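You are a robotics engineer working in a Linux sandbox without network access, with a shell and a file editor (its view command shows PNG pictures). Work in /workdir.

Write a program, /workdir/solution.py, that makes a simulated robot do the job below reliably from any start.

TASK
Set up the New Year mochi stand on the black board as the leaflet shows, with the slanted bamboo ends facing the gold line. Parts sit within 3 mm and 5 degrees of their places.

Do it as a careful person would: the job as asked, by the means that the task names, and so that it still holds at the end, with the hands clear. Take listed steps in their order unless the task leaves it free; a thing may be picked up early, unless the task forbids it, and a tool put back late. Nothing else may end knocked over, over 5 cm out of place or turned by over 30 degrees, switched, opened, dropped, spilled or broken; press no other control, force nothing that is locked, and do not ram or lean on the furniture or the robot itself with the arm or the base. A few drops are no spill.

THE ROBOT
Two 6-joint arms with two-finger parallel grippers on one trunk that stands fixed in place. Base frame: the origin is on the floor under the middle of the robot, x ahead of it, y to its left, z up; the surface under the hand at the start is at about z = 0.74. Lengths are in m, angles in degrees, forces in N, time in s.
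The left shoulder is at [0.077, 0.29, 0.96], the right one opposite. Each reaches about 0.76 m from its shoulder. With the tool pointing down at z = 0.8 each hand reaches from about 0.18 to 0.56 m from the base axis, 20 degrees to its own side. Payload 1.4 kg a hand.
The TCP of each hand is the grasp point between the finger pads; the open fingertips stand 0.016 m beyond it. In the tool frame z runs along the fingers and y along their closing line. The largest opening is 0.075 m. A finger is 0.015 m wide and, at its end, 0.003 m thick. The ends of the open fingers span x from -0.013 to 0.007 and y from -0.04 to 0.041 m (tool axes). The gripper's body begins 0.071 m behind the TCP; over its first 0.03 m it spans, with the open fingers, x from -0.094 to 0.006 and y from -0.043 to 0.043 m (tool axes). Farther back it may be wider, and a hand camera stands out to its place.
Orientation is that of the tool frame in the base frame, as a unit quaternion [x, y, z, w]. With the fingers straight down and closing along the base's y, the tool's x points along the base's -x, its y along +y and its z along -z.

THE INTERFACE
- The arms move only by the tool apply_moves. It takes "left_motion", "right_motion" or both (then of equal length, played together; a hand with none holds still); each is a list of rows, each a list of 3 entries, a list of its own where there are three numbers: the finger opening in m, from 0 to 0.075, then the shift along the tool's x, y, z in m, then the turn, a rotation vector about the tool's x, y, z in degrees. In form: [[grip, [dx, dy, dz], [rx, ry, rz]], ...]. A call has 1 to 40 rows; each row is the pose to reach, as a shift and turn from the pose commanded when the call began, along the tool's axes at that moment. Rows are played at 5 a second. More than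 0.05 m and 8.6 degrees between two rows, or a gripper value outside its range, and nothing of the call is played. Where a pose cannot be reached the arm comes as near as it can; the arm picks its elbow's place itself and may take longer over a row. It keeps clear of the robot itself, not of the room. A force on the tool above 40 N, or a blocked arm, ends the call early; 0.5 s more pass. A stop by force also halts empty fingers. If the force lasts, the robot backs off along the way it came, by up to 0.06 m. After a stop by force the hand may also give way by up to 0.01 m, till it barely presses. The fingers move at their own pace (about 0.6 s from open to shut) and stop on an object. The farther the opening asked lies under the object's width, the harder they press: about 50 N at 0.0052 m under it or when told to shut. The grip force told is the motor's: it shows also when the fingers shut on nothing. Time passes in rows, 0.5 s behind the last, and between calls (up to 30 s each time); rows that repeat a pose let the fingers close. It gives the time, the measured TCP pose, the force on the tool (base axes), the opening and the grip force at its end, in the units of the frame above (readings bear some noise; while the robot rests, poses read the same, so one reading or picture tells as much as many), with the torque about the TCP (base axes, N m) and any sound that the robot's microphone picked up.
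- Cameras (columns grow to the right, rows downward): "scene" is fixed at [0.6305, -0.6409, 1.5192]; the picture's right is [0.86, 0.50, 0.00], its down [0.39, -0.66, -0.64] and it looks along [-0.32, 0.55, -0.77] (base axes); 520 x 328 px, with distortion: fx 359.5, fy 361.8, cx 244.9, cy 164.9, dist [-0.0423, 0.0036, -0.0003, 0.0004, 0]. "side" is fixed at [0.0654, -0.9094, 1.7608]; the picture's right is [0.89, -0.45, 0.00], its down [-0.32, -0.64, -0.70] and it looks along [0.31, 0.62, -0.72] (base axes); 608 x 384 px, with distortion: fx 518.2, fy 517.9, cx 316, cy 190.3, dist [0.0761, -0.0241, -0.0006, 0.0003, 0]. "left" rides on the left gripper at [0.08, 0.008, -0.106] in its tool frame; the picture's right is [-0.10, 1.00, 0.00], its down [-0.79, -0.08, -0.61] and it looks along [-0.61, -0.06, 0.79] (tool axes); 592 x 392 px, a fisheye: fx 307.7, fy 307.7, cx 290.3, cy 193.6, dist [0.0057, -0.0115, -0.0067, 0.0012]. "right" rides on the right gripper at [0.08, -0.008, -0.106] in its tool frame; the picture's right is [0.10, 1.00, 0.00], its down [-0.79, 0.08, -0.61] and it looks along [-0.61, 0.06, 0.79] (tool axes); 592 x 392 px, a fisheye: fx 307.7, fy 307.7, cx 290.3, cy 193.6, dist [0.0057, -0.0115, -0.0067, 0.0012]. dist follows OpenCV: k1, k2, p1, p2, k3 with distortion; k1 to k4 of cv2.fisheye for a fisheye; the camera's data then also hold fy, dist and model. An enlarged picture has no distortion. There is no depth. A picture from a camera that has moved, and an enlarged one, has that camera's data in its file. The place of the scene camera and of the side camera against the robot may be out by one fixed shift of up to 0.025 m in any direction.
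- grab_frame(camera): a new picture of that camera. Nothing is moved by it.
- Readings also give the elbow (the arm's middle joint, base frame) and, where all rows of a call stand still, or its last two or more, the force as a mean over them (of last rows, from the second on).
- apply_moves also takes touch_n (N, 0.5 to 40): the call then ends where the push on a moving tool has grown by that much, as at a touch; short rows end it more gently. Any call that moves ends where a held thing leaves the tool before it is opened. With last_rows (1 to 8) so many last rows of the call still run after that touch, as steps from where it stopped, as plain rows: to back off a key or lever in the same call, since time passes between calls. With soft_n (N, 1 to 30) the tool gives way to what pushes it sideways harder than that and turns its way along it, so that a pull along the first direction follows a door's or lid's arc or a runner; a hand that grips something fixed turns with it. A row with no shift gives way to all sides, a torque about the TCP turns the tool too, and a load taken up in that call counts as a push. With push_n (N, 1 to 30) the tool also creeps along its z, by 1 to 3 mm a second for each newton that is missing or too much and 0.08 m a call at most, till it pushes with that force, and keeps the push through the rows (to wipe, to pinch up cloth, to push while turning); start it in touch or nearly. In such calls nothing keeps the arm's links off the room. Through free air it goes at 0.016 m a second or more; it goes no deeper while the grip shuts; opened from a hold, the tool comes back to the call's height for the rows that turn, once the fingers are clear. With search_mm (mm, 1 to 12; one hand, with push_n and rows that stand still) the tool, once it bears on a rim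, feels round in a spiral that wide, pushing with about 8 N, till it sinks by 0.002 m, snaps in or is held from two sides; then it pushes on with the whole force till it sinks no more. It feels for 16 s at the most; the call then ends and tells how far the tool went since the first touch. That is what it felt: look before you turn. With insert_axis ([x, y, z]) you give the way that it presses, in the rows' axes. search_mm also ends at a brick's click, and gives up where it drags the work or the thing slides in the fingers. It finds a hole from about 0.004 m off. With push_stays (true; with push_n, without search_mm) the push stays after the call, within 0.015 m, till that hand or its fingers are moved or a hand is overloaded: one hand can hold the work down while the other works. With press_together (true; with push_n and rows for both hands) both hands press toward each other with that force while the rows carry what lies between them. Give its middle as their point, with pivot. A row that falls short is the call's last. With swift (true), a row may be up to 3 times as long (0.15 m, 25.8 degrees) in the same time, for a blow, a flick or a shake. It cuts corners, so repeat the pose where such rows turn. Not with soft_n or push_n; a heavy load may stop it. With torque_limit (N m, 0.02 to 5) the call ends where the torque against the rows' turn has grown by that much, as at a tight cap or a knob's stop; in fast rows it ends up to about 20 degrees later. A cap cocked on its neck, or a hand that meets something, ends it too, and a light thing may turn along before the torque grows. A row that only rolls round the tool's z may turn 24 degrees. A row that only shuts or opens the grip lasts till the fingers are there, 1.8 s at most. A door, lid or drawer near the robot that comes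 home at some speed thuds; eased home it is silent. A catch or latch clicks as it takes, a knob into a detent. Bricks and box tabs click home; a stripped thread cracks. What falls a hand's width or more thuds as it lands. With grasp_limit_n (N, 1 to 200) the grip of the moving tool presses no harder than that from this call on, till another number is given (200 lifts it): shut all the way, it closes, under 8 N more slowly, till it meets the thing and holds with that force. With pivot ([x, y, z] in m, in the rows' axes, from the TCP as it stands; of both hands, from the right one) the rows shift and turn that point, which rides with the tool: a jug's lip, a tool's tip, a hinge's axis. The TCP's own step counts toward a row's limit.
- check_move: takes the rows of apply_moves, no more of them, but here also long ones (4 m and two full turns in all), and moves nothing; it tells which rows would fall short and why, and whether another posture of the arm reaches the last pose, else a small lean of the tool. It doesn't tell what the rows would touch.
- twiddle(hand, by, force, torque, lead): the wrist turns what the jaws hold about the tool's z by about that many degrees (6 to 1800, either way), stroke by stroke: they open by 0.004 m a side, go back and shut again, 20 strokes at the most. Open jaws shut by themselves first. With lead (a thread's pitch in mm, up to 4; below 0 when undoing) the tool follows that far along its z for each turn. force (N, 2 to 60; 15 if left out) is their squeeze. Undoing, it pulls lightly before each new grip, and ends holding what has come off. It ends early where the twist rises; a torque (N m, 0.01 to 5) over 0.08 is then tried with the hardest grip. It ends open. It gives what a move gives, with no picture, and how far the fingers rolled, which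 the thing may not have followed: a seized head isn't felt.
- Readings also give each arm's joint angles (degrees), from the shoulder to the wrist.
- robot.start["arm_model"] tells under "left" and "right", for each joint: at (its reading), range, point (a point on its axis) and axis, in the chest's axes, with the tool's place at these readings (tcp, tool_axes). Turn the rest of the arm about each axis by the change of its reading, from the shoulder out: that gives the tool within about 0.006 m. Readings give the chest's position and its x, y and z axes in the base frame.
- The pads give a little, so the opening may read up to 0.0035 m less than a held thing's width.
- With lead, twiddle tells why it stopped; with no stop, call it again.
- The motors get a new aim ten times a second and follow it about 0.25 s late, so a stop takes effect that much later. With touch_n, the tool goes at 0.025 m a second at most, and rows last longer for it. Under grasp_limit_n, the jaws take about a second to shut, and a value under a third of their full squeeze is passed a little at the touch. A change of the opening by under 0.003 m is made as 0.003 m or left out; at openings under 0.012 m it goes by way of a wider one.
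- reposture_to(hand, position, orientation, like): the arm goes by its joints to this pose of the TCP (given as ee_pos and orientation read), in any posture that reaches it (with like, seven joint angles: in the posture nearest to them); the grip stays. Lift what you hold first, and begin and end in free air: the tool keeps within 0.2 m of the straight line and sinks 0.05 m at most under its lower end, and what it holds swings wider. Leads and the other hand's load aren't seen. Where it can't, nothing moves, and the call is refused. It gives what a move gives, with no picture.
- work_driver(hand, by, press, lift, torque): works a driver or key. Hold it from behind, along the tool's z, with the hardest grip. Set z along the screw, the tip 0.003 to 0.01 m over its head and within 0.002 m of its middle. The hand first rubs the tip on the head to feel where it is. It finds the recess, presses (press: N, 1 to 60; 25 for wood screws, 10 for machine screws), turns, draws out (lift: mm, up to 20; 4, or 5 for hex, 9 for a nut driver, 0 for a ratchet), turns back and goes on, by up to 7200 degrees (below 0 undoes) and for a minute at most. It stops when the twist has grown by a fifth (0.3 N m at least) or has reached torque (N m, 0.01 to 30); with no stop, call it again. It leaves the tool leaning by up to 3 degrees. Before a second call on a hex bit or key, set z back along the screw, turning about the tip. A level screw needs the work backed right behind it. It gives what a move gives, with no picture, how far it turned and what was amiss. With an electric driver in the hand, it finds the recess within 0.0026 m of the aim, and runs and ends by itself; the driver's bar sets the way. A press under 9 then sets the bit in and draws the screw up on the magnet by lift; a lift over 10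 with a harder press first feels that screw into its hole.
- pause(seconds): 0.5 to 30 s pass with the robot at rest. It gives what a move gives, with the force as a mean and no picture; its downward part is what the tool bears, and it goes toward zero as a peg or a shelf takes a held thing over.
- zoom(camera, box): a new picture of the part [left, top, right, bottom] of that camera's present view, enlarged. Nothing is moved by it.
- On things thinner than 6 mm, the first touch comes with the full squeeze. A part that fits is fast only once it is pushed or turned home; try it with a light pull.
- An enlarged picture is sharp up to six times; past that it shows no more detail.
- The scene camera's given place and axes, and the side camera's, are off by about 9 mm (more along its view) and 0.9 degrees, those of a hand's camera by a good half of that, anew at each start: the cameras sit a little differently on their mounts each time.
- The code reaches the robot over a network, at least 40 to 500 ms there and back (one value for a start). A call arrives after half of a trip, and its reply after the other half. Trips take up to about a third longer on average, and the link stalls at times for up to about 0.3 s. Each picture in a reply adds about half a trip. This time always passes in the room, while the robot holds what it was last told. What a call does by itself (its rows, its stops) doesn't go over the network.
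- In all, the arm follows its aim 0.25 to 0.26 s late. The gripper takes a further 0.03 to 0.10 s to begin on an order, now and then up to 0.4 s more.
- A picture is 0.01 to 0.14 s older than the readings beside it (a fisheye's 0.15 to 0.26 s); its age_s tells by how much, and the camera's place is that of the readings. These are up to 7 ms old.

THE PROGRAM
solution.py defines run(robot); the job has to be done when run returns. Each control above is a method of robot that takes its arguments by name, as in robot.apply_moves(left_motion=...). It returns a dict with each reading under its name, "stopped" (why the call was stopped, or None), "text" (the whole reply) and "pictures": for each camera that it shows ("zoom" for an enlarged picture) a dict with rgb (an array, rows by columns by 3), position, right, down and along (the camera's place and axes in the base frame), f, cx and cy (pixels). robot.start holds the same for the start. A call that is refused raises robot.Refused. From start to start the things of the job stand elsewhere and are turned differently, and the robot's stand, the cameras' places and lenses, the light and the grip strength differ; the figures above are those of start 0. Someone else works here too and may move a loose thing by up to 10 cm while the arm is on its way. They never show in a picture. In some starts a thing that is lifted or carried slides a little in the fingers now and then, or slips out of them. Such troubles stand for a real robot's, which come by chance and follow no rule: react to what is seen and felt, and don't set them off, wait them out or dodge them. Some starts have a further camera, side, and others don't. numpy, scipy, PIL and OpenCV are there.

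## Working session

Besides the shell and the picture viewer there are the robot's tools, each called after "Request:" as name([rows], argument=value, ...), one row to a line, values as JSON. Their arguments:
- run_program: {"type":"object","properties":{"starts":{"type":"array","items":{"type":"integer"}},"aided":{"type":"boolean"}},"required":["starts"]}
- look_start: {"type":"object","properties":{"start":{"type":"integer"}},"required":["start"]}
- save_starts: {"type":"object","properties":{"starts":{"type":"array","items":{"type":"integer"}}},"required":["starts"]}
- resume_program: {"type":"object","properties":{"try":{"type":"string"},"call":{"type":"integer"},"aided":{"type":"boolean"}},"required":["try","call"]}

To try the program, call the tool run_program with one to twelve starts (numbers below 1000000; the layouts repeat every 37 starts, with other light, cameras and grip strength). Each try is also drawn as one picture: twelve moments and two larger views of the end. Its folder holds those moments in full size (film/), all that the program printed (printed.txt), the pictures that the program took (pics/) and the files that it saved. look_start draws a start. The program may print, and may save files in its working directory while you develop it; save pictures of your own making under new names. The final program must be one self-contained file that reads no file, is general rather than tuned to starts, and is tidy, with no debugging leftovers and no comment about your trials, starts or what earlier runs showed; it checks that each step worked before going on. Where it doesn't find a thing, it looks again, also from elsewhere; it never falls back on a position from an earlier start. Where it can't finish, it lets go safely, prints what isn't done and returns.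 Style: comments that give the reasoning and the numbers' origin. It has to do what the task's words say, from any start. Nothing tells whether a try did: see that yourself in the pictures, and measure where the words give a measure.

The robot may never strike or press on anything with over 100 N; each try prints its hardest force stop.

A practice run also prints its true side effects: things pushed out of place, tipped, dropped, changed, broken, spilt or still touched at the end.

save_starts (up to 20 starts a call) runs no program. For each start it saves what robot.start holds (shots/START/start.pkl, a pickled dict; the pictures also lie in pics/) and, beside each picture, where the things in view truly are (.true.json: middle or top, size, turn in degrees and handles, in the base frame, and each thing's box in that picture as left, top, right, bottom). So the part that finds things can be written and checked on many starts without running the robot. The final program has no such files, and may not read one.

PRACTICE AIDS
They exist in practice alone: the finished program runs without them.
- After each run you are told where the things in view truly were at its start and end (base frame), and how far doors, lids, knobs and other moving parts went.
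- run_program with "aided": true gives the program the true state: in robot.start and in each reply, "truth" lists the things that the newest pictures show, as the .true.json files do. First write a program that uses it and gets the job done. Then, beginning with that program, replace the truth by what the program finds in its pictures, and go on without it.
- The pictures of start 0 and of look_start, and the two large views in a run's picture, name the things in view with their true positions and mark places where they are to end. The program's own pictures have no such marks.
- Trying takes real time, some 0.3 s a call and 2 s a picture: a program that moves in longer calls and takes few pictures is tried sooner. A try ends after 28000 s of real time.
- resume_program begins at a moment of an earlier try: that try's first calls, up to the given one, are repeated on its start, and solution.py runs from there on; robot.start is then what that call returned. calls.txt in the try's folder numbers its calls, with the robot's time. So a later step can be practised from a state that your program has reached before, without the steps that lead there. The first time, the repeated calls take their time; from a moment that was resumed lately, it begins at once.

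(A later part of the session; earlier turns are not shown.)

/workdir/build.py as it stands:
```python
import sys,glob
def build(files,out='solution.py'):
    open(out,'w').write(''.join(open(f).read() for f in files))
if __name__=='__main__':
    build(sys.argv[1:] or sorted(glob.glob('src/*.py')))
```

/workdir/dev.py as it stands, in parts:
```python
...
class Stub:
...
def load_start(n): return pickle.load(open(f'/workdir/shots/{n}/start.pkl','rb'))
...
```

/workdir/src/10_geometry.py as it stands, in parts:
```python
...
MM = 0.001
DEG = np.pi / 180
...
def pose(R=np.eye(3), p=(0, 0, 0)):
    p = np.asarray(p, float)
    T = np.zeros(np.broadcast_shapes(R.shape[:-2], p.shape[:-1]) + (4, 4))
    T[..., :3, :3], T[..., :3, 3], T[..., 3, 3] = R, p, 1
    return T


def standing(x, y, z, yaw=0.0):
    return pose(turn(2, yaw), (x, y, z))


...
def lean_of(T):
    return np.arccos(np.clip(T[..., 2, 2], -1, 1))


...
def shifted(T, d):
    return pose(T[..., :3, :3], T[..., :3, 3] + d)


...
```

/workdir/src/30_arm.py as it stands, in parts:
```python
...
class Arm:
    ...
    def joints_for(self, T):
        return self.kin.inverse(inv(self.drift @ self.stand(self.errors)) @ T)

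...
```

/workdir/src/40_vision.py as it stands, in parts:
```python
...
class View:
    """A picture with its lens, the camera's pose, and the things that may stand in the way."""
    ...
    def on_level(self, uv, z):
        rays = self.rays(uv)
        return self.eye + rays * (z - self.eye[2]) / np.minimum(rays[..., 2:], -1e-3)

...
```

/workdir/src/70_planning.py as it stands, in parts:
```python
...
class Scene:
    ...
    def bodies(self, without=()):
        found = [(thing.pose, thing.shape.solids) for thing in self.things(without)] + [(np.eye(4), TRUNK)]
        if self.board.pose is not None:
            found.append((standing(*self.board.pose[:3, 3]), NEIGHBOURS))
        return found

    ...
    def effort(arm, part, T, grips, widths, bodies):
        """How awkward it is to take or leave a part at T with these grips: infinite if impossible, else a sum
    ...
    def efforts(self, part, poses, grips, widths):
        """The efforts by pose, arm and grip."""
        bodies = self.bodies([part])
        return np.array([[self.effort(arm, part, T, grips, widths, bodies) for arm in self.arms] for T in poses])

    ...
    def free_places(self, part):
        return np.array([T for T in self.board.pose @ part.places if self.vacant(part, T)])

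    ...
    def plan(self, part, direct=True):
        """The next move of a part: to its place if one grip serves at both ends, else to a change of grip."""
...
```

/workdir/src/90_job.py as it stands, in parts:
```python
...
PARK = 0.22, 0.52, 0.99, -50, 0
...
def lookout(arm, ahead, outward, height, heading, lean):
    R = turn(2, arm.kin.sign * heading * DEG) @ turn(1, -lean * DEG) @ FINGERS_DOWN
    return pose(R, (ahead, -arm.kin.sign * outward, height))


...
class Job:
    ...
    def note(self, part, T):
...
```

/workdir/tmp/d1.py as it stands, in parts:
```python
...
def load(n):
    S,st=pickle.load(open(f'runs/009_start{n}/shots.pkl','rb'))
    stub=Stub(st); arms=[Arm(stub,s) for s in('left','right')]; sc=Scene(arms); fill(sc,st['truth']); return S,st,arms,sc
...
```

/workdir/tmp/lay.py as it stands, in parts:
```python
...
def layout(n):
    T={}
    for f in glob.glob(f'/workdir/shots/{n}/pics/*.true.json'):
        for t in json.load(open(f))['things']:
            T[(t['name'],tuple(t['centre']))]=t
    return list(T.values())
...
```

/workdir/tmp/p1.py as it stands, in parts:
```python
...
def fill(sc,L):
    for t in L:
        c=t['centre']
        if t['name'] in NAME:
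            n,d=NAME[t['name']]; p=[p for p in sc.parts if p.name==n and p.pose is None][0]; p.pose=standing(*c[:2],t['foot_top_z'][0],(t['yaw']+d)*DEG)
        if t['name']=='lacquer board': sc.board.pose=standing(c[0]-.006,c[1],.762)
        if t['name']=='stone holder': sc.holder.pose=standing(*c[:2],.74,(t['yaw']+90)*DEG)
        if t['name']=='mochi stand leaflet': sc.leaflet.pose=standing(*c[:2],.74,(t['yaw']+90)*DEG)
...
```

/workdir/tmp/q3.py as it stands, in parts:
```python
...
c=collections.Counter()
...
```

```bash
cd /workdir && export PYTHONPATH=$PYTHONPATH:/workdir/tmp && grep -n "def layout" -A28 tmp/*.py | head -60; grep -n "def fill" -A22 tmp/*.py | head -40; grep -n "def load_start" -A4 tmp/*.py; python3 - <<'E'
import json,glob
for n in range(20,37):
    seen={}
    for f in glob.glob(f'/workdir/shots/{n}/pics/*.true.json'):
        d=json.load(open(f)); d=d if isinstance(d,list) else d.get('things',d)
        for t in d: seen[(t['name'],tuple(round(c,2) for c in t['centre']))]=t
    print(n,'; '.join('%s %.3f %.3f %d'%(t['name'].split()[-1][:5] if 'mochi' not in t['name'] or 'leaf' in t['name'] else t['name'][:5],*t['centre'][:2],t['yaw']) for k,t in sorted(seen.items()) if not any(w in k[0] for w in('nut','pusher','cup','saucer'))))
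E
```

```text
tmp/lay.py:2:def layout(n):
tmp/lay.py-3-    T={}
tmp/lay.py-4-    for f in glob.glob(f'/workdir/shots/{n}/pics/*.true.json'):
tmp/lay.py-5-        for t in json.load(open(f))['things']:
tmp/lay.py-6-            T[(t['name'],tuple(t['centre']))]=t
tmp/lay.py-7-    return list(T.values())
tmp/lay.py-8-if __name__=='__main__':
tmp/lay.py-9-  short={'wooden pedestal':'ped','offering dish':'dish','large round mochi':'L','small round mochi':'S','little orange':'O','paper fan':'fan','bamboo posy':'P','lacquer board':'B'}
tmp/lay.py-10-  others={}
tmp/lay.py-11-  for n in range(20):
tmp/lay.py-12-    L=layout(n); s=pickle.load(open(f'/workdir/shots/{n}/start.pkl','rb'))
tmp/lay.py-13-    out=[]
tmp/lay.py-14-    for k in ['lacquer board']+list(short)[:-1]:
tmp/lay.py-15-        for t in L:
tmp/lay.py-16-            if t['name']==k: out.append('%s(%.2f %.2f %d)'%(short[k],*t['centre'][:2],t['yaw']))
tmp/lay.py-17-    for t in L:
tmp/lay.py-18-        if t['name'] not in short and t['name']!='stone holder': others.setdefault(t['name'],[]).append((n,t['centre'],t['size'],t['yaw']))
tmp/lay.py-19-    print(n,*out)
tmp/lay.py-20-  for k,v in others.items():
tmp/lay.py-21-    C=np.array([c for _,c,_,_ in v]); print(k,len(v),C.min(0),C.max(0),v[0][2])
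tmp/p1.py:5:def fill(sc,L):
tmp/p1.py-6-    for t in L:
tmp/p1.py-7-        c=t['centre']
tmp/p1.py-8-        if t['name'] in NAME:
tmp/p1.py-9-            n,d=NAME[t['name']]; p=[p for p in sc.parts if p.name==n and p.pose is None][0]; p.pose=standing(*c[:2],t['foot_top_z'][0],(t['yaw']+d)*DEG)
tmp/p1.py-10-        if t['name']=='lacquer board': sc.board.pose=standing(c[0]-.006,c[1],.762)
tmp/p1.py-11-        if t['name']=='stone holder': sc.holder.pose=standing(*c[:2],.74,(t['yaw']+90)*DEG)
tmp/p1.py-12-        if t['name']=='mochi stand leaflet': sc.leaflet.pose=standing(*c[:2],.74,(t['yaw']+90)*DEG)
tmp/p1.py-13-def scene(n):
tmp/p1.py-14-    stub=Stub(load_start(n)); arms=[Arm(stub,s) for s in('left','right')]; sc=Scene(arms); fill(sc,layout(n)); return sc
tmp/p1.py-15-def desc(arm,T):
tmp/p1.py-16-    q=arm.joints_for(T); z=T[:3,2]; return '%d°/%d'%(np.arccos(-z[2])/DEG,arm.room(q)/DEG)
tmp/p1.py-17-if __name__=='__main__':
tmp/p1.py-18-  for n in map(int,sys.argv[1:]):
tmp/p1.py-19-    sc=scene(n); out=[]; t0=time.time()
tmp/p1.py-20-    if sc.leaflet.pose is None: sc.leaflet.pose=standing(sc.board.pose[0,3]+.215,sc.board.pose[1,3]+(.07 if n in(16,18) else 0),.74)
tmp/p1.py-21-    for p in sc.parts:
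tmp/p1.py-22-        for k in range(3):
tmp/p1.py-23-            try: m=sc.plan(p)
tmp/p1.py-24-            except Trouble as e: out.append(p.name+' FAIL'); p.pose=sc.free_places(p)[0]; break
tmp/p1.py-25-            direct=m.goal[2,3]>.7405 and m.taker is None
tmp/p1.py-26-            out.append('%s%s %s %.1f %s>%s'%(p.name[:3],'' if direct else '*',m.arm.side[0],m.cost,desc(m.arm,p.pose@m.grip),desc(m.arm,m.goal@m.grip)))
tmp/p1.py-27-            p.pose=m.goal
20 posy 0.396 0.181 34; posy 0.632 -0.071 142; board 0.558 0.105 -90; large 0.460 -0.150 8; orang 0.447 -0.079 -132; dish 0.543 0.429 -180; fan 0.671 -0.184 -86; small 0.507 -0.074 85; pedes 0.462 0.287 169
21 posy 0.383 0.273 171; posy 0.606 -0.332 -12; board 0.508 -0.045 -90; large 0.414 -0.261 -34; orang 0.455 -0.386 72; dish 0.516 0.232 -11; fan 0.601 -0.246 -80; small 0.487 -0.452 0; holde 0.603 -0.245 -80; pedes 0.380 0.180 -30
22 posy 0.545 0.275 136; posy 0.820 -0.389 -121; board 0.558 -0.095 -90; large 0.421 -0.050 -143; orang 0.471 -0.456 -29; dish 0.602 0.134 38; fan 0.588 -0.395 -102; small 0.510 -0.321 73; holde 0.589 -0.395 -102; pedes 0.440 0.109 135
23 posy 0.351 0.168 148; posy 0.505 -0.253 158; board 0.508 0.005 -90; large 0.350 -0.013 -51; orang 0.526 -0.175 63; dish 0.462 0.356 158; fan 0.589 -0.290 -58; small 0.384 -0.174 -80; holde 0.590 -0.289 -58; pedes 0.344 0.079 -107
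24 posy 0.364 -0.142 4; posy 0.428 0.244 -25; board 0.508 -0.095 -90; large 0.376 -0.304 -123; orang 0.571 -0.273 105; dish 0.553 0.291 113; fan 0.603 -0.376 -94; small 0.499 -0.411 40; holde 0.604 -0.376 -94; pedes 0.462 0.139 -107
25 posy 0.426 0.199 -34; posy 0.439 -0.246 -107; board 0.458 0.005 -90; large 0.335 -0.181 -117; orang 0.433 -0.416 -4; dish 0.433 0.354 -29; fan 0.526 -0.265 -82; small 0.436 -0.337 -7; holde 0.528 -0.265 -82; pedes 0.596 0.267 -90
26 posy 0.308 0.370 -73; posy 0.336 -0.109 20; board 0.458 0.055 -90; large 0.446 -0.183 -99; orang 0.349 -0.266 27; leafl 0.665 0.158 -95; dish 0.432 0.457 50; fan 0.571 -0.243 -103; small 0.458 -0.298 -108; holde 0.572 -0.244 -103; pedes 0.313 0.112 -51
27 posy 0.473 0.246 6; posy 0.614 -0.274 21; board 0.558 0.055 -90; large 0.488 -0.240 -94; orang 0.502 -0.155 -170; dish 0.589 0.313 78; fan 0.620 -0.177 -96; small 0.399 -0.207 53; pedes 0.414 -0.036 -124
28 posy 0.413 -0.464 121; posy 0.452 0.329 179; board 0.558 -0.095 -90; large 0.481 -0.324 96; orang 0.481 -0.409 -88; dish 0.663 0.162 -85; fan 0.637 -0.344 -64; small 0.552 -0.357 -102; pedes 0.418 -0.009 -121
29 posy 0.261 -0.376 3; posy 0.452 0.088 -2; board 0.408 -0.095 -90; large 0.595 -0.474 -42; orang 0.252 -0.105 40; leafl 0.623 -0.073 -94; dish 0.543 0.274 126; fan 0.472 -0.367 -63; small 0.589 -0.369 -152; holde 0.473 -0.367 -63; pedes 0.405 0.325 -114
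30 posy 0.370 0.298 150; posy 0.425 -0.147 163; board 0.458 0.105 -90; large 0.338 -0.125 -30; orang 0.704 -0.166 -14; leafl 0.722 0.101 -91; dish 0.503 0.451 -123; fan 0.545 -0.115 -89; small 0.317 -0.225 -71; holde 0.546 -0.115 -89; pedes 0.310 0.018 -30
31 posy 0.315 0.325 41; posy 0.370 -0.083 -23; board 0.458 0.105 -90; large 0.420 -0.233 -97; orang 0.301 0.161 33; dish 0.394 0.462 -96; fan 0.450 -0.123 -74; small 0.317 0.077 105; holde 0.451 -0.123 -74; pedes 0.434 0.337 -144
32 posy 0.437 0.086 -171; posy 0.522 -0.347 -163; large 0.536 -0.421 13; orang 0.469 -0.223 -40; dish 0.685 0.295 -116; fan 0.648 -0.370 -86; small 0.426 -0.340 -140; pedes 0.565 0.145 147
33 posy 0.378 0.205 74; posy 0.390 -0.406 171; board 0.508 -0.045 -90; large 0.642 -0.383 156; orang 0.376 -0.041 -32; dish 0.580 0.262 133; fan 0.520 -0.336 -72; small 0.377 -0.201 -86; holde 0.521 -0.336 -72; pedes 0.379 0.389 -72
34 posy 0.363 -0.081 5; posy 0.379 0.205 -155; board 0.508 -0.045 -90; large 0.588 -0.325 118; orang 0.368 -0.005 144; leafl 0.721 -0.011 -88; dish 0.513 0.207 -29; fan 0.487 -0.256 -66; small 0.349 -0.331 178; holde 0.488 -0.255 -66; pedes 0.375 0.317 56
35 posy 0.293 0.391 143; posy 0.411 -0.245 67; board 0.458 0.055 -90; large 0.328 -0.198 169; orang 0.317 0.081 -90; leafl 0.701 0.108 -78; dish 0.500 0.448 6; fan 0.619 -0.220 -83; small 0.330 -0.363 -162; holde 0.621 -0.220 -83; pedes 0.504 0.293 -59
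36 posy 0.431 -0.213 164; posy 0.432 0.341 143; board 0.558 0.055 -90; large 0.507 -0.132 99; orang 0.382 -0.150 62; dish 0.593 0.434 91; fan 0.604 -0.161 -116; small 0.409 0.001 -132; pedes 0.409 0.222 28
```

View /workdir/runs/058_start22/film.png

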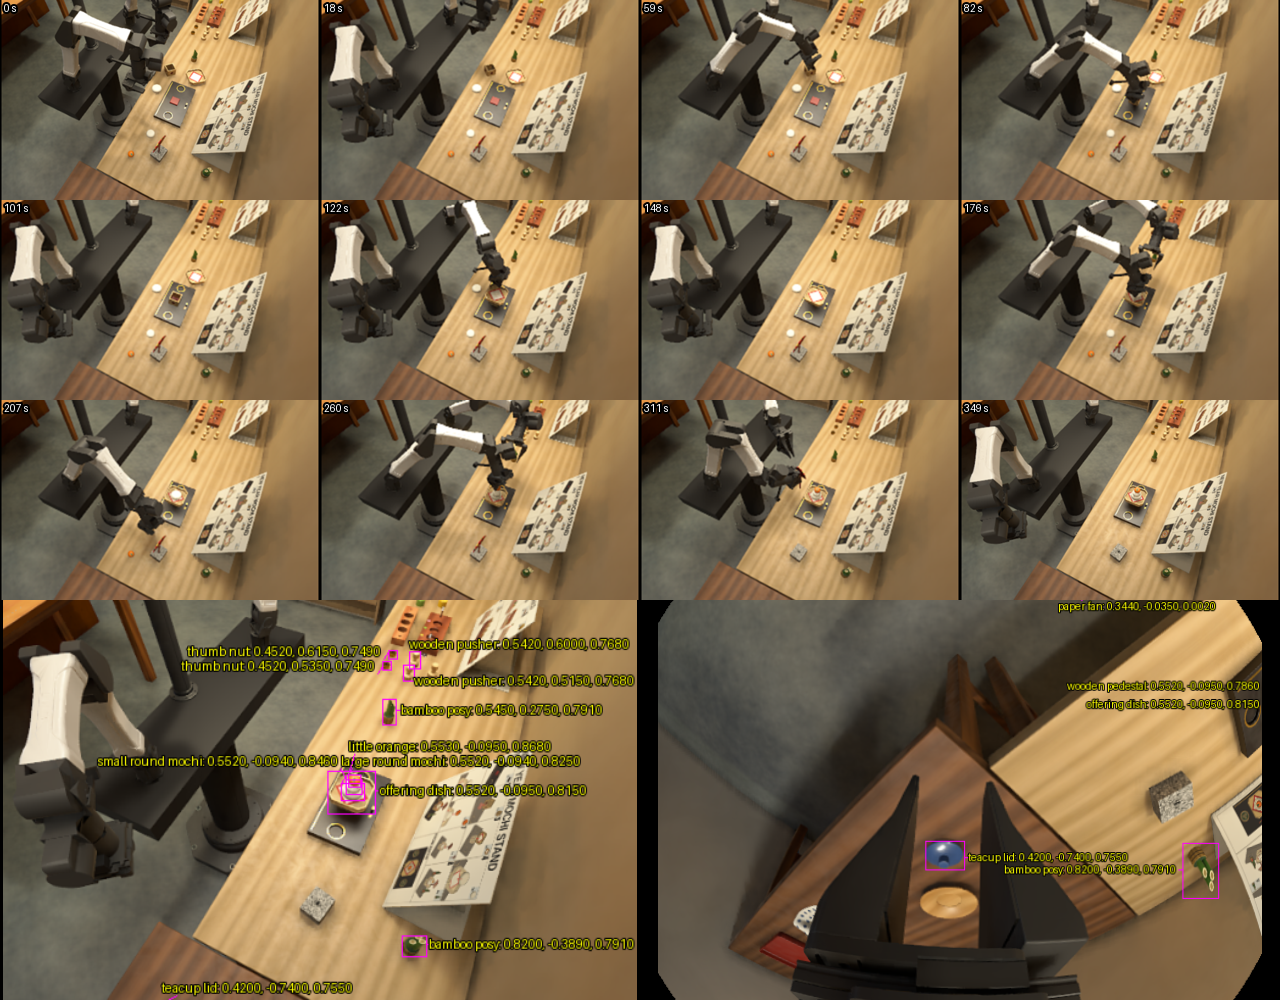

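```bash
cd /workdir && export PYTHONPATH=$PYTHONPATH:/workdir/tmp && python3 - <<'E'
import json
f='/workdir/shots/32/pics/extra.true.json'
json.dump({'things':[dict(name='lacquer board',centre=[.558,-.095,.756],yaw=-90)]},open(f,'w'))
E
python3 build.py src/*.py exp/hook.py; head -12 tmp/q3.py; (timeout 200 python3 tmp/sim.py 20 22 24 26 28 30 32 34 > tmp/a.txt 2>&1 & timeout 200 python3 tmp/sim.py 27 29 31 33 35 36 > tmp/b.txt 2>&1; wait); cat tmp/a.txt tmp/b.txt | sed -E 's/ \| W[0-9/]+//g' | cut -c1-420
```

```text
from p1 import *
import re,collections
D=pickle.load(open('runs/019_start1/probe.pkl','rb'))
c=collections.Counter()
for d in D:
    d['hits']=re.findall(r'(left|right) hand would fall short: row ([\d, ]+) \(row (\d+): ([^;]*); short by ([\d.]+) m and ([\d.]+)',d['text'])
    c[(d['kind'],tuple((h[0],h[3]) for h in d['hits']) or d['text'][:40])]+=1
if __name__=='__main__':
  for k,v in sorted(c.items(),key=lambda kv:(kv[0][0],-kv[1])): print(k,v)
20 0 8s/121s pedl 0.2 | disl 0.1 | larl 0.9 | smal 0.8 | oral 0.6 | TROUBLE no grip takes the fan toward its place | TROUBLE no grip takes the fan toward its place | TROUBLE no grip takes the fan toward its place | not in its place: fan, posy, posy | not finished: no grip takes the fan toward its place NOT DONE
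22 0 19s/262s pedr 0.3 | disl 0.4 | larr 0.7 | smar 0.6 | orar 0.6 | fanHr 3.7 | fanl 1.0 | tight | pos*l 1.8 | posr 0.5 | TROUBLE no grip takes the posy toward its place | TROUBLE no grip takes the posy toward its place | TROUBLE no grip takes the posy toward its place | not in its place: posy | not finished: no grip takes the posy toward its place NOT DONE
24 0 17s/282s pedr 0.6 | disl 0.3 | larr 0.7 | smar 0.5 | orar 3.1 | fanHr 2.9 | fanl 0.4 | posl 0.5 | posr 1.2 OK
26 0 16s/248s pedl 0.2 | disl 0.1 | larr 0.8 | smar 0.6 | orar 1.1 | fanr 1.5 | posl 0.6 | posr 1.4 OK
28 0 20s/325s pedr 0.2 | disl 0.4 | larr 0.7 | smar 0.6 | orar 0.6 | fanHr 3.7 | fanl 1.0 | tight | pos*l 1.8 | posr 0.5 | pos*r 1.8 | posl 0.5 OK
30 0 27s/306s pedl 0.2 | disl 0.1 | larl 0.7 | smar 0.6 | ora*r 4.1 | tight | tight | oral 0.6 | fanl 0.8 | posl 1.3 | pos*r 1.7 | posl 0.5 OK
32 0 11s/288s pedl 2.3 | disl 0.5 | larr 0.8 | smar 0.6 | orar 0.7 | fanHr 3.7 | pos*r 1.7 | fanHr 3.7 | fanl 1.0 | tight | posr 0.6 | posr 1.2 OK
34 0 7s/251s pedl 0.5 | disl 0.2 | larr 0.8 | smar 0.5 | orar 1.0 | fanl 0.9 | tight | posl 0.8 | posr 1.1 OK
27 0 7s/132s pedl 0.2 | disl 0.2 | larr 0.9 | smal 0.7 | orar 0.7 | TROUBLE no grip takes the fan toward its place | TROUBLE no grip takes the fan toward its place | TROUBLE no grip takes the fan toward its place | not in its place: fan, posy, posy | not finished: no grip takes the fan toward its place NOT DONE
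29 0 31s/90s pedl 0.2 | disl 0.1 | larr 0.8 | tight | smar 0.8 | TROUBLE the right arm: no clear way | smar 0.9 | TROUBLE the right arm: no clear way | smar 1.2 | TROUBLE the right arm: no clear way | not in its place: small mochi, orange, fan, posy, posy | not finished: the right arm: no clear way NOT DONE
31 0 18s/247s pedl 0.1 | disl 0.1 | larr 0.8 | smal 0.5 | oral 0.6 | fanl 0.4 | posl 0.6 | posr 0.8 OK
33 0 12s/244s pedl 0.3 | disl 0.2 | larr 1.2 | smar 0.5 | orar 0.5 | fanl 2.4 | posl 1.0 | posr 0.5 OK
35 0 26s/324s pedl 0.2 | disl 0.1 | larr 0.8 | smar 0.6 | oral 0.5 | fanHr 4.3 | fanl 0.2 | pos*l 1.8 | posl 0.5 | pos*r 1.8 | posr 0.5 OK
36 0 14s/289s pedl 0.2 | disl 0.2 | larr 1.1 | smal 0.6 | ora*r 2.0 | oral 0.6 | fanr 1.5 | pos*l 1.8 | posl 0.5 | posr 0.5 OK
```

```bash
cd /workdir && cat src/20_kinematics.py | sed -n 1,75p; sed -n 125,160p src/50_shapes.py
```

```text
# ---------------------------------------------------------------- the arm's kinematics and its errors

# Link lengths, worked out from robot.start["arm_model"].
SHOULDER_OUT, UPPER_ARM, FOREARM, WRIST_DROP = 0.020, 0.264, np.array([0.245, 0, 0.060]), 0.074
WRIST_TO_TCP = np.array([0.044, 0, 0.1663])
JOINTS = [0, 1, 3, 4, 5, 6]  # the third of the seven readings is a dummy
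FINGERS_DOWN = np.diag([-1.0, 1.0, -1.0])


class Kinematics:
    """Closed-form kinematics of one arm; every method takes stacks of joint vectors or poses."""

    def __init__(self, start, side):
        model = start["arm_model"][side]
        self.sign = 1 if side == "right" else -1
        self.base = np.array([*model["point"][0][:2], model["point"][1][2] + start["chest position"][2]])
        self.low, self.high = np.array(model["range"])[JOINTS].T * DEG

    def links(self, q):
        """The tool's pose, a point on each joint's axis, and the axes."""
        q1, q2, q3, q4, q5, q6 = np.moveaxis(q, -1, 0)
        plane = turn(2, self.sign * q1)
        pitched = plane @ turn(1, q2 + q3 + q4 - np.pi)
        shoulder = self.base + SHOULDER_OUT * plane[..., 0]
        elbow = shoulder + UPPER_ARM * (plane @ turn(1, q2))[..., 2]
        wrist = elbow + plane @ turn(1, q2 + q3 - np.pi / 2) @ FOREARM
        hand = wrist - WRIST_DROP * pitched[..., 2]
        R = pitched @ turn(0, self.sign * (np.pi / 2 - q5)) @ turn(2, -self.sign * q6) @ FINGERS_DOWN
        points = np.stack([shoulder * 0 + self.base, shoulder, elbow, wrist, hand, hand], -2)
        axes = np.stack([self.sign * plane[..., 2], plane[..., 1], plane[..., 1], plane[..., 1],
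                         -self.sign * pitched[..., 0], self.sign * R[..., 2]], -2)
        return pose(R, hand + R @ WRIST_TO_TCP), points, axes

    def forward(self, q):
        return self.links(q)[0]

    def jacobian(self, q, point):
        _, points, axes = self.links(q)
        return np.vstack([np.cross(axes, point - points).T, axes.T])

    def inverse(self, T):
        """Joint angles, elbow up; beyond reach the arm comes out straight, outside its range."""
        R = T[..., :3, :3]
        hand = T[..., :3, 3] - R @ WRIST_TO_TCP - self.base
        swing = np.arctan2(hand[..., 1], hand[..., 0])
        L = turn(2, -swing) @ R @ FINGERS_DOWN
        pitch = np.arctan2(L[..., 0, 2], L[..., 2, 2])
        side = -np.arcsin(np.clip(L[..., 1, 2], -1, 1))
        roll = np.arctan2(L[..., 1, 0], L[..., 1, 1])
        out = np.hypot(hand[..., 0], hand[..., 1]) - SHOULDER_OUT + WRIST_DROP * np.sin(pitch)
        high = hand[..., 2] + WRIST_DROP * np.cos(pitch)
        fore = np.linalg.norm(FOREARM)
        bend = np.arccos(np.clip((out ** 2 + high ** 2 - UPPER_ARM ** 2 - fore ** 2) / (2 * UPPER_ARM * fore), -1, 1))
        q2 = np.arctan2(out, high) - np.arctan2(fore * np.sin(bend), UPPER_ARM + fore * np.cos(bend))
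        q3 = bend + np.arctan2(FOREARM[2], FOREARM[0])
        q3 = np.where(bend > 0, q3, -1.0)
        return np.stack([self.sign * swing, q2, q3, pitch + np.pi - q2 - q3,
                         np.pi / 2 - self.sign * side, -self.sign * roll], -1)

    def room(self, q):
        """Least angle left to a joint's end, or to the straight elbow (14 degrees), where the arm is singular."""
        return np.minimum(np.minimum(q - self.low, self.high - q).min(-1), q[..., 2] - 20 * DEG)

    def weight_torque(self, q):
        """Torque of gravity at each joint, from rough link masses in kg; only its trend matters."""
        T, points, axes = self.links(q)
        middles = [(points[..., i, :] + points[..., i + 1, :]) / 2 for i in (1, 2, 3)]
        masses = zip((1.5, 1.0, 0.45, 0.4, 0.8), middles + [points[..., 5, :], T[..., :3, :] @ [-0.038, 0, -0.1, 1]])
        torque = np.zeros(np.shape(q))
        for n, (mass, centre) in enumerate(masses, 2):
            arms = centre[..., None, :] - points[..., :n, :]
            torque[..., :n] += (np.cross(arms, -9.81 * mass * UP) * axes[..., :n, :]).sum(-1)
        return torque

FINGERS = [[Solid(MM * np.array([(x, side * y, z) for z, back, thick in piece for x in (7, back) for y in (0, thick)]))
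            for piece in (FINGER_SECTIONS[:2], FINGER_SECTIONS[1:3], FINGER_SECTIONS[2:])] for side in (1, -1)]
TIP_CORNERS = MM * np.array([(7, 0, 16), (-6.4, 0, 16)])
PALM = [cuboid((-94, 13), (-44, 44), (-100, -70)), lathe([(32, -200), (32, -100)], (-44, 0), 8)]
CAMERA = [cuboid((-10, 102), (-24, 24), (-150, -103))]


def fingers_shape():
    """The outline of the open fingers, as their own camera sees it."""
    path = np.array([(-41.3, 37.5, -35), (-6.4, 37.5, 15.9), (7, 37.5, 15.5),
                     (7, 40.2, 15.5), (7, 45, -11.3), (7, 54.9, -35)])
    outward = np.array([(-1, 0, 1), (0, 0, 1), (0, 0, 1), (0, 3, 1), (0, 3, 1)])
    marks = [stroke(path[i] * mirror, path[i + 1] * mirror, outward[i] * mirror, DARK, step)
             for mirror in ((1, 1, 1), (1, -1, 1)) for i, step in enumerate((2, 0.8, 0.4, 1.5, 1.5))]
    return Shape(PALM, marks)


def hand_points():
    """Points on the hand for clearance: the place with shut fingers, the side to which it moves as they open, and
    the room it needs, which grows away from the fingertips, as the error of the hand's direction does."""
    groups = [(solid.surface(step), side) for finger, side in zip(FINGERS, (1, -1))
              for solid, step in zip(finger, (6 * MM, 12 * MM, 24 * MM))]
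    groups += [(solid.surface(16 * MM), 0) for solid in PALM + CAMERA]
    points = np.vstack([group for group, _ in groups])
    sides = np.concatenate([np.full(len(group), side) for group, side in groups])
    return points, np.outer(sides, (0, 1, 0)), 0.06 * np.linalg.norm(points - (0, 0, 0.012), axis=1)


HAND_POINTS, HAND_SIDES, HAND_ROOM = hand_points()


# ---------------------------------------------------------------- the parts and how to hold them

GAP = 7 * MM  # between each open finger and the part
```

View /workdir/shots/32/pics/000_scene.png

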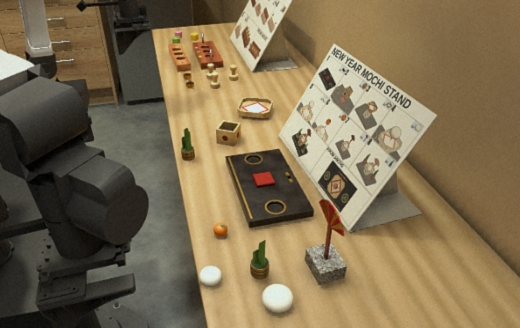

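View /workdir/runs/058_start28/film.png

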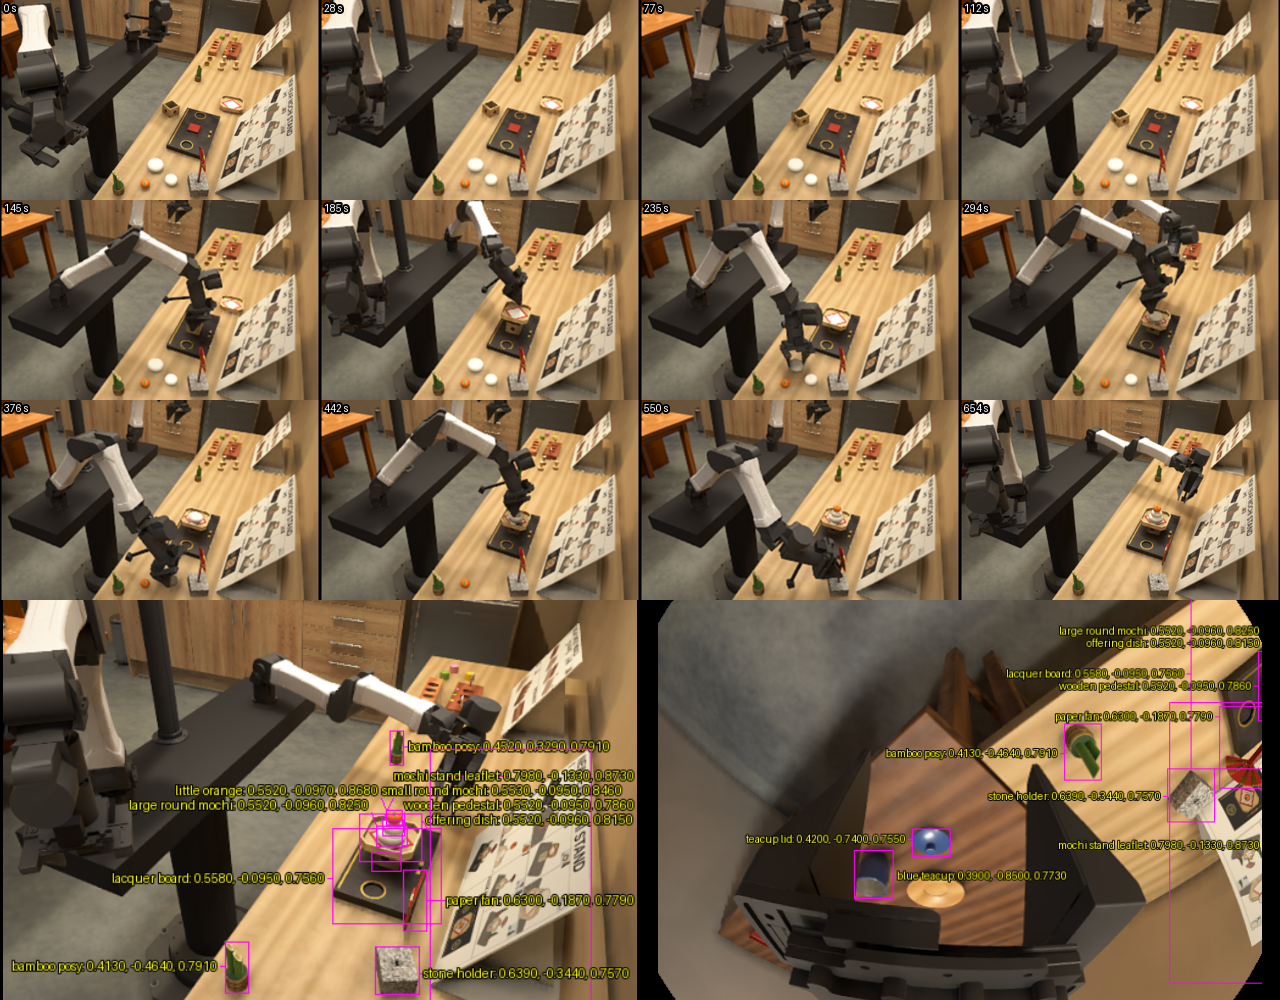

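View /workdir/runs/058_start26/film.png

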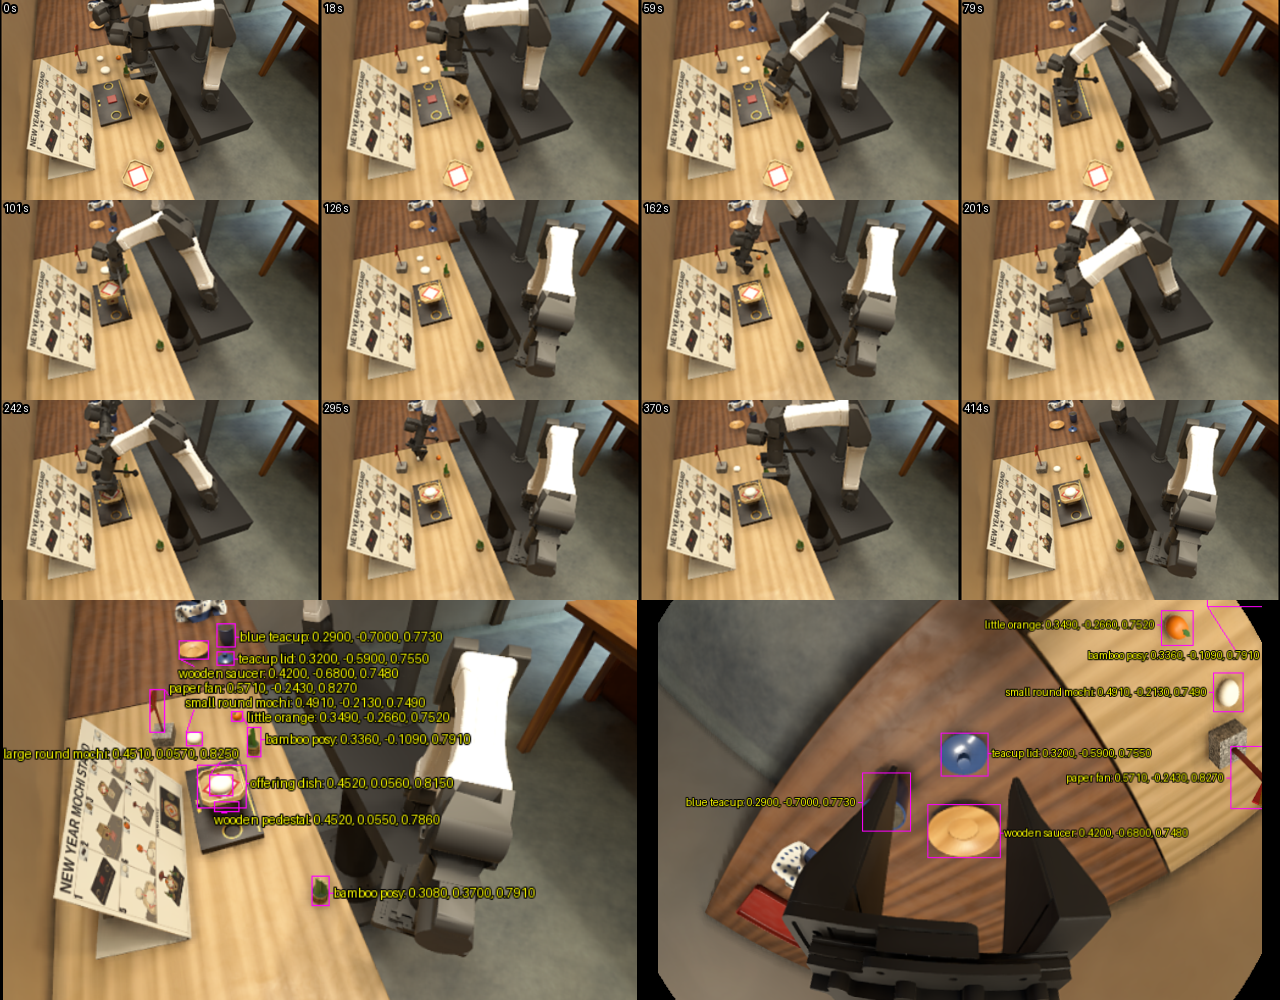

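```bash
cd /workdir && export PYTHONPATH=$PYTHONPATH:/workdir/tmp && cat > tmp/m1.py <<'E'
from q4 import *
def setup(n):
    job=Job(Stub(load_start(n))); sc=job.scene; fill(sc,layout(n))
    if sc.leaflet.pose is None: sc.leaflet.pose=standing(sc.board.pose[0,3]+.245,sc.board.pose[1,3]-.03,.74)
    if sc.holder.pose is None: job.note(sc.fan,sc.fan.pose)
    for a in job.arms: a.errors=np.zeros(30); a.astray=False; a.q=a.aim=a.joints_for(lookout(a,*PARK))
    for p in sc.parts[:5]: p.pose=sc.board.pose@p.places[0]; p.done=True
    return job,sc
def gd(g): return 'h%d t%d (%d %d)'%(np.arctan2(g[1,2],g[0,2])/DEG,lean_of(-g)/DEG,*g[1:3,3]/MM)
if __name__=='__main__':
  for n in map(int,sys.argv[1:]):
    job,sc=setup(n); f=sc.fan
    for nm,T in ('here',f.pose),('there',sc.free_places(f)[0]):
        for a in job.arms:
            j=sc.effort(a,f,T,f.grips,f.widths,None); c=sc.effort(a,f,T,f.grips,f.widths,sc.bodies([f]))
            print(n,nm,a.side,'joints ok',np.isfinite(j).sum(),'clear',np.isfinite(c).sum(),[gd(f.grips[g])+' %.1f'%c[g] for g in np.argsort(c)[:5] if np.isfinite(c[g])], 'blocked',[gd(f.grips[g]) for g in np.argsort(j) if np.isfinite(j[g]) and np.isinf(c[g])][:5])
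E
python3 tmp/m1.py 20 27 22 28; tail -32 runs/058_start22/calls.txt | tr '\n' ';'; echo; tail -125 runs/058_start28/calls.txt | awk '{printf "%s %s %s;",$1,$2,substr($4,1,3)}'
```

```text
20 here left joints ok 0 clear 0 [] blocked []
20 here right joints ok 7 clear 5 ['h0 t59 (0 75) 0.2', 'h0 t70 (0 85) 0.3', 'h0 t70 (0 73) 0.4', 'h0 t75 (0 80) 0.5', 'h0 t70 (0 65) 0.6'] blocked ['h0 t88 (0 80)', 'h0 t88 (0 60)']
20 there left joints ok 7 clear 0 [] blocked ['h0 t59 (0 75)', 'h0 t70 (0 85)', 'h0 t70 (0 73)', 'h0 t70 (0 65)', 'h0 t75 (0 80)']
20 there right joints ok 14 clear 0 [] blocked ['h0 t70 (0 65)', 'h0 t70 (0 85)', 'h0 t75 (0 80)', 'h0 t70 (0 73)', 'h0 t88 (0 80)']
27 here left joints ok 2 clear 0 [] blocked ['h0 t88 (0 80)', 'h0 t88 (0 60)']
27 here right joints ok 7 clear 5 ['h0 t59 (0 75) 0.2', 'h0 t70 (0 85) 0.3', 'h0 t70 (0 73) 0.4', 'h0 t75 (0 80) 0.5', 'h0 t70 (0 65) 0.6'] blocked ['h0 t88 (0 80)', 'h0 t88 (0 60)']
27 there left joints ok 7 clear 0 [] blocked ['h0 t59 (0 75)', 'h0 t70 (0 85)', 'h0 t70 (0 65)', 'h0 t70 (0 73)', 'h0 t75 (0 80)']
27 there right joints ok 15 clear 5 ['h90 t80 (-36 130) 1.0', 'h90 t80 (-25 126) 1.0', 'h90 t85 (-25 126) 1.4', 'h90 t85 (-36 130) 1.4', 'h90 t90 (-25 125) 2.1'] blocked ['h0 t59 (0 75)', 'h0 t70 (0 85)', 'h0 t70 (0 65)', 'h0 t70 (0 73)', 'h0 t75 (0 80)']
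22 here left joints ok 0 clear 0 [] blocked []
22 here right joints ok 5 clear 5 ['h0 t59 (0 75) 0.2', 'h0 t70 (0 85) 0.3', 'h0 t70 (0 73) 0.4', 'h0 t75 (0 80) 0.5', 'h0 t70 (0 65) 0.6'] blocked []
22 there left joints ok 15 clear 6 ['h-90 t85 (36 130) 1.0', 'h-90 t85 (25 126) 1.2', 'h-90 t90 (36 129) 1.3', 'h-90 t80 (36 130) 1.5', 'h-90 t90 (25 125) 1.9'] blocked ['h0 t70 (0 85)', 'h0 t70 (0 65)', 'h0 t70 (0 73)', 'h0 t75 (0 80)', 'h0 t88 (0 80)']
22 there right joints ok 7 clear 0 [] blocked ['h0 t59 (0 75)', 'h0 t70 (0 85)', 'h0 t70 (0 73)', 'h0 t70 (0 65)', 'h0 t75 (0 80)']
28 here left joints ok 0 clear 0 [] blocked []
28 here right joints ok 38 clear 26 ['h0 t59 (0 75) 0.2', 'h0 t70 (0 85) 0.3', 'h0 t70 (0 73) 0.4', 'h-90 t54 (26 128) 0.4', 'h-90 t59 (26 128) 0.4'] blocked ['h-90 t65 (37 132)', 'h-90 t70 (26 127)', 'h-90 t70 (36 132)', 'h-90 t75 (26 127)', 'h-90 t75 (36 131)']
28 there left joints ok 15 clear 6 ['h-90 t85 (36 130) 1.0', 'h-90 t85 (25 126) 1.2', 'h-90 t90 (36 129) 1.3', 'h-90 t80 (36 130) 1.5', 'h-90 t90 (25 125) 1.9'] blocked ['h0 t70 (0 85)', 'h0 t70 (0 65)', 'h0 t70 (0 73)', 'h0 t75 (0 80)', 'h0 t88 (0 80)']
28 there right joints ok 7 clear 0 [] blocked ['h0 t59 (0 75)', 'h0 t70 (0 85)', 'h0 t70 (0 73)', 'h0 t70 (0 65)', 'h0 t75 (0 80)']
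153 268.8 s zoom;154 276.1 s apply_moves;155 280.9 s apply_moves;156 281.0 s grab_frame;157 281.1 s zoom;158 286.8 s apply_moves;159 286.8 s grab_frame;160 286.9 s zoom;161 288.4 s apply_moves;162 290.0 s apply_moves;163 292.3 s apply_moves;164 296.9 s apply_moves;165 304.2 s apply_moves;166 304.3 s grab_frame;167 304.4 s zoom;168 310.5 s apply_moves;169 310.6 s grab_frame;170 310.7 s zoom;171 315.4 s apply_moves;172 315.4 s grab_frame;173 315.5 s zoom;174 317.1 s apply_moves;175 318.4 s apply_moves;176 319.6 s apply_moves;177 320.8 s apply_moves;178 325.0 s apply_moves;179 331.0 s apply_moves;180 336.5 s apply_moves;181 337.7 s apply_moves;182 338.8 s apply_moves;183 342.8 s apply_moves;184 348.6 s apply_moves;
161 376.8 gra;162 377.5 zoo;163 379.6 app;164 383.0 app;165 385.4 app;166 389.5 app;167 396.4 app;168 396.9 gra;169 397.6 gra;170 398.5 zoo;171 399.2 zoo;172 401.8 app;173 402.3 gra;174 403.0 gra;175 403.9 zoo;176 404.7 zoo;177 409.0 app;178 410.8 app;179 412.4 app;180 414.7 app;181 415.2 gra;182 415.9 gra;183 416.9 zoo;184 417.6 zoo;185 425.8 app;186 429.0 app;187 429.5 gra;188 430.3 zoo;189 434.8 app;190 435.3 gra;191 436.2 zoo;192 438.2 app;193 441.6 app;194 444.2 app;195 447.0 app;196 454.3 app;197 454.8 gra;198 455.5 gra;199 456.4 zoo;200 457.1 zoo;201 459.3 app;202 459.8 gra;203 460.5 gra;204 461.3 zoo;205 462.0 zoo;206 465.9 app;207 467.7 app;208 469.1 app;209 471.7 app;210 472.2 gra;211 472.9 gra;212 473.7 zoo;213 474.4 zoo;214 482.1 app;215 485.9 app;216 486.4 gra;217 487.1 zoo;218 492.3 app;219 492.8 gra;220 493.5 zoo;221 497.8 app;222 500.2 app;223 504.6 app;224 511.5 app;225 511.9 gra;226 512.6 gra;227 513.5 zoo;228 514.2 zoo;229 518.0 app;230 519.8 app;231 521.6 app;232 523.4 app;233 525.0 app;234 527.4 app;235 527.8 gra;236 528.5 gra;237 529.4 zoo;238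 530.1 zoo;239 537.8 app;240 542.4 app;241 542.9 gra;242 543.6 zoo;243 549.9 app;244 550.4 gra;245 551.1 zoo;246 553.5 app;247 556.2 app;248 560.1 app;249 568.0 app;250 568.5 gra;251 569.2 zoo;252 576.0 app;253 576.4 gra;254 577.1 zoo;255 582.4 app;256 582.9 gra;257 583.6 zoo;258 585.9 app;259 587.5 app;260 589.0 app;261 594.2 app;262 600.3 app;263 609.9 app;264 612.1 app;265 617.3 app;266 617.8 gra;267 618.5 gra;268 619.4 zoo;269 620.1 zoo;270 624.1 app;271 624.6 gra;272 625.3 gra;273 626.1 zoo;274 626.9 zoo;275 630.9 app;276 631.3 gra;277 632.0 gra;278 632.9 zoo;279 633.6 zoo;280 638.9 app;281 644.5 app;282 647.2 app;283 648.8 app;284 650.4 app;285 654.0 app;
```

```bash
cd /workdir && export PYTHONPATH=$PYTHONPATH:/workdir/tmp && grep -n "def board_shape" -A16 src/50_shapes.py; grep -n "class Shape" -A12 src/40_vision.py; cat > tmp/m2.py <<'E'
from m1 import *
for n in map(int,sys.argv[1:]):
    out=[]
    for ang in None,140,160,180,200,220:
        job,sc=setup(n)
        d=np.zeros(3) if ang is None else .043*np.array([np.cos(ang*DEG),np.sin(ang*DEG),0])
        for t in (sc.board,*sc.parts[:5]): t.pose=shifted(t.pose,d)
        k=np.isfinite(sc.efforts(sc.fan,sc.free_places(sc.fan),sc.fan.grips,sc.fan.widths)[0]).sum(1)
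        try: m=sc.plan(sc.fan); out.append('%s: %.1f%s %s'%(ang,m.cost,'H'*bool(m.taker),k))
        except NoGrip: out.append('%s: none %s'%(ang,k))
    print(n,' | '.join(out),flush=True)
E
python3 - <<'E'
from q4 import *
st=load_start(32); p=st['pictures']['scene']; cam=pose(np.c_[p['right'],p['down'],p['along']],p['position']); v=View(p,cam)
print('board32',v.on_level(np.array([[263.,178.5]]),.772),'orange',v.on_level(np.array([[220.5,230.5]]),.752),'leaflet foot',v.on_level(np.array([[279.,148],[351,229]]),.74))
print({n:[(round(t['centre'][0]-.006,3),t['centre'][1]) for t in layout(n) if t['name']=='lacquer board'] for n in range(20)})
E
(python3 tmp/m2.py 20 28 36 & python3 tmp/m2.py 27 22 15; wait)
```

```text
27:def board_shape():
28-    """The origin is the middle of the red block, on the board's top face."""
29-    slab = cuboid((-70, 82), (-130, 130), (-22, 0))
30-    block = Solid(MM * np.vstack([square(22.2, 0), square(22.2, 8.6), square(21, 10)]))
31-    gold = [figure(circle(r, 0.5, y=y), WARM, 3, hollow=r < 22) for y in (-98, 98) for r in (24.1, 19.9)]
32-    gold += [figure(rectangle((-64.1, -59.7), (-122.2, 122.2), 0.5), WARM, 4)]
33-    gold += [figure(rectangle((62, 70.2), y, 0.5), WARM) for y in ((7.6, 20.1), (-20.1, -7.6))]
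34-    return Shape([slab, block], gold, [(block, RED), (slab, COOL)], 3)
35-
36-
37-def pedestal_shape():
38-    section = (28, 0), (28, 48), (24.4, 48), (23.05, 47.2), (23.05, 0)
39-    walls = [Solid(MM * wall) for wall in quarters([(x, s * x, z) for s in (1, -1) for x, z in section])]
40-    marks = [figure(square(28, 48), LIGHT), figure(square(23.05, 47.2), LIGHT, hollow=True)]
41-    marks += [figure(dot, RED, 1.5) for dot in quarters(ellipse([28.2, 0, 24], [0, 9.1, 0], [0, 0, 9.1]))]
42-    marks += [stroke(a, b, a * [1, 1, 0], ANY) for a, b in quarters([(28, 28, 2), (28, 28, 46)])]
43-    return Shape(walls, marks)
105:class Shape:
106-    """What a thing looks like: painted or sharp edges, bodies whose outlines show, and the solids it is made of."""
107-
108-    def __init__(self, solids, marks=(), outlines=(), step=2):
109-        self.solids, self.outlines, self.step = solids, outlines, step * MM
110-        self.marks = np.vstack([np.zeros((0, 10)), *marks])
111-        self.corners = np.vstack([solid.points for solid in solids])
112-
113-    def edges(self, view, T):
114-        """The edge points that the view should show if the shape stands at T, and what share that is of all."""
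115-        eye = apply(inv(T), view.eye)
116-        outlines = [edge_points(*body.outline(eye), kind, self.step) for body, kind in self.outlines]
117-        E = np.vstack([self.marks[:0], *outlines])
board32 [[ 0.581 -0.112  0.772]] orange [[ 0.453 -0.238  0.752]] leaflet foot [[ 0.673  0.051  0.74 ]
 [ 0.731 -0.289  0.74 ]]
{0: [(0.452, -0.095)], 1: [(0.502, 0.055)], 2: [(0.502, -0.045)], 3: [(0.452, 0.005)], 4: [(0.452, -0.095)], 5: [(0.552, -0.095)], 6: [(0.502, 0.055)], 7: [(0.452, -0.045)], 8: [(0.452, -0.095)], 9: [(0.452, -0.045)], 10: [(0.452, -0.045)], 11: [(0.502, 0.005)], 12: [(0.502, 0.055)], 13: [(0.452, -0.045)], 14: [(0.452, -0.045)], 15: [(0.552, -0.095)], 16: [(0.452, -0.045)], 17: [(0.502, 0.005)], 18: [(0.502, 0.005)], 19: [(0.452, 0.105)]}
20 None: none [0 0] | 140: none [0 4] | 160: none [ 0 10] | 180: 4.5H [ 2 12] | 200: 3.9H [ 7 12] | 220: 4.2H [3 9]
27 None: none [0 5] | 140: none [ 0 10] | 160: 3.3H [16 12] | 180: 3.1H [25 13] | 200: 3.0H [24 12] | 220: 3.2H [18 12]
22 None: 3.7H [6 0] | 140: 3.0H [12  9] | 160: 3.0H [12 11] | 180: 3.0H [12  7] | 200: 3.0H [10  0] | 220: 3.1H [9 0]
28 None: 3.7H [6 0] | 140: 3.0H [12  9] | 160: 3.0H [12 11] | 180: 3.0H [12  7] | 200: 3.0H [10  0] | 220: 3.2H [9 0]
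36 None: 1.5 [0 4] | 140: 0.9 [ 0 10] | 160: 0.8 [16 11] | 180: 0.8 [25 12] | 200: 0.8 [24 12] | 220: 0.8 [18 12]
15 None: 3.0H [6 0] | 140: 2.3H [12  9] | 160: 2.1 [12 11] | 180: 2.5 [12  7] | 200: 2.3H [10  0] | 220: 2.5H [9 0]
```

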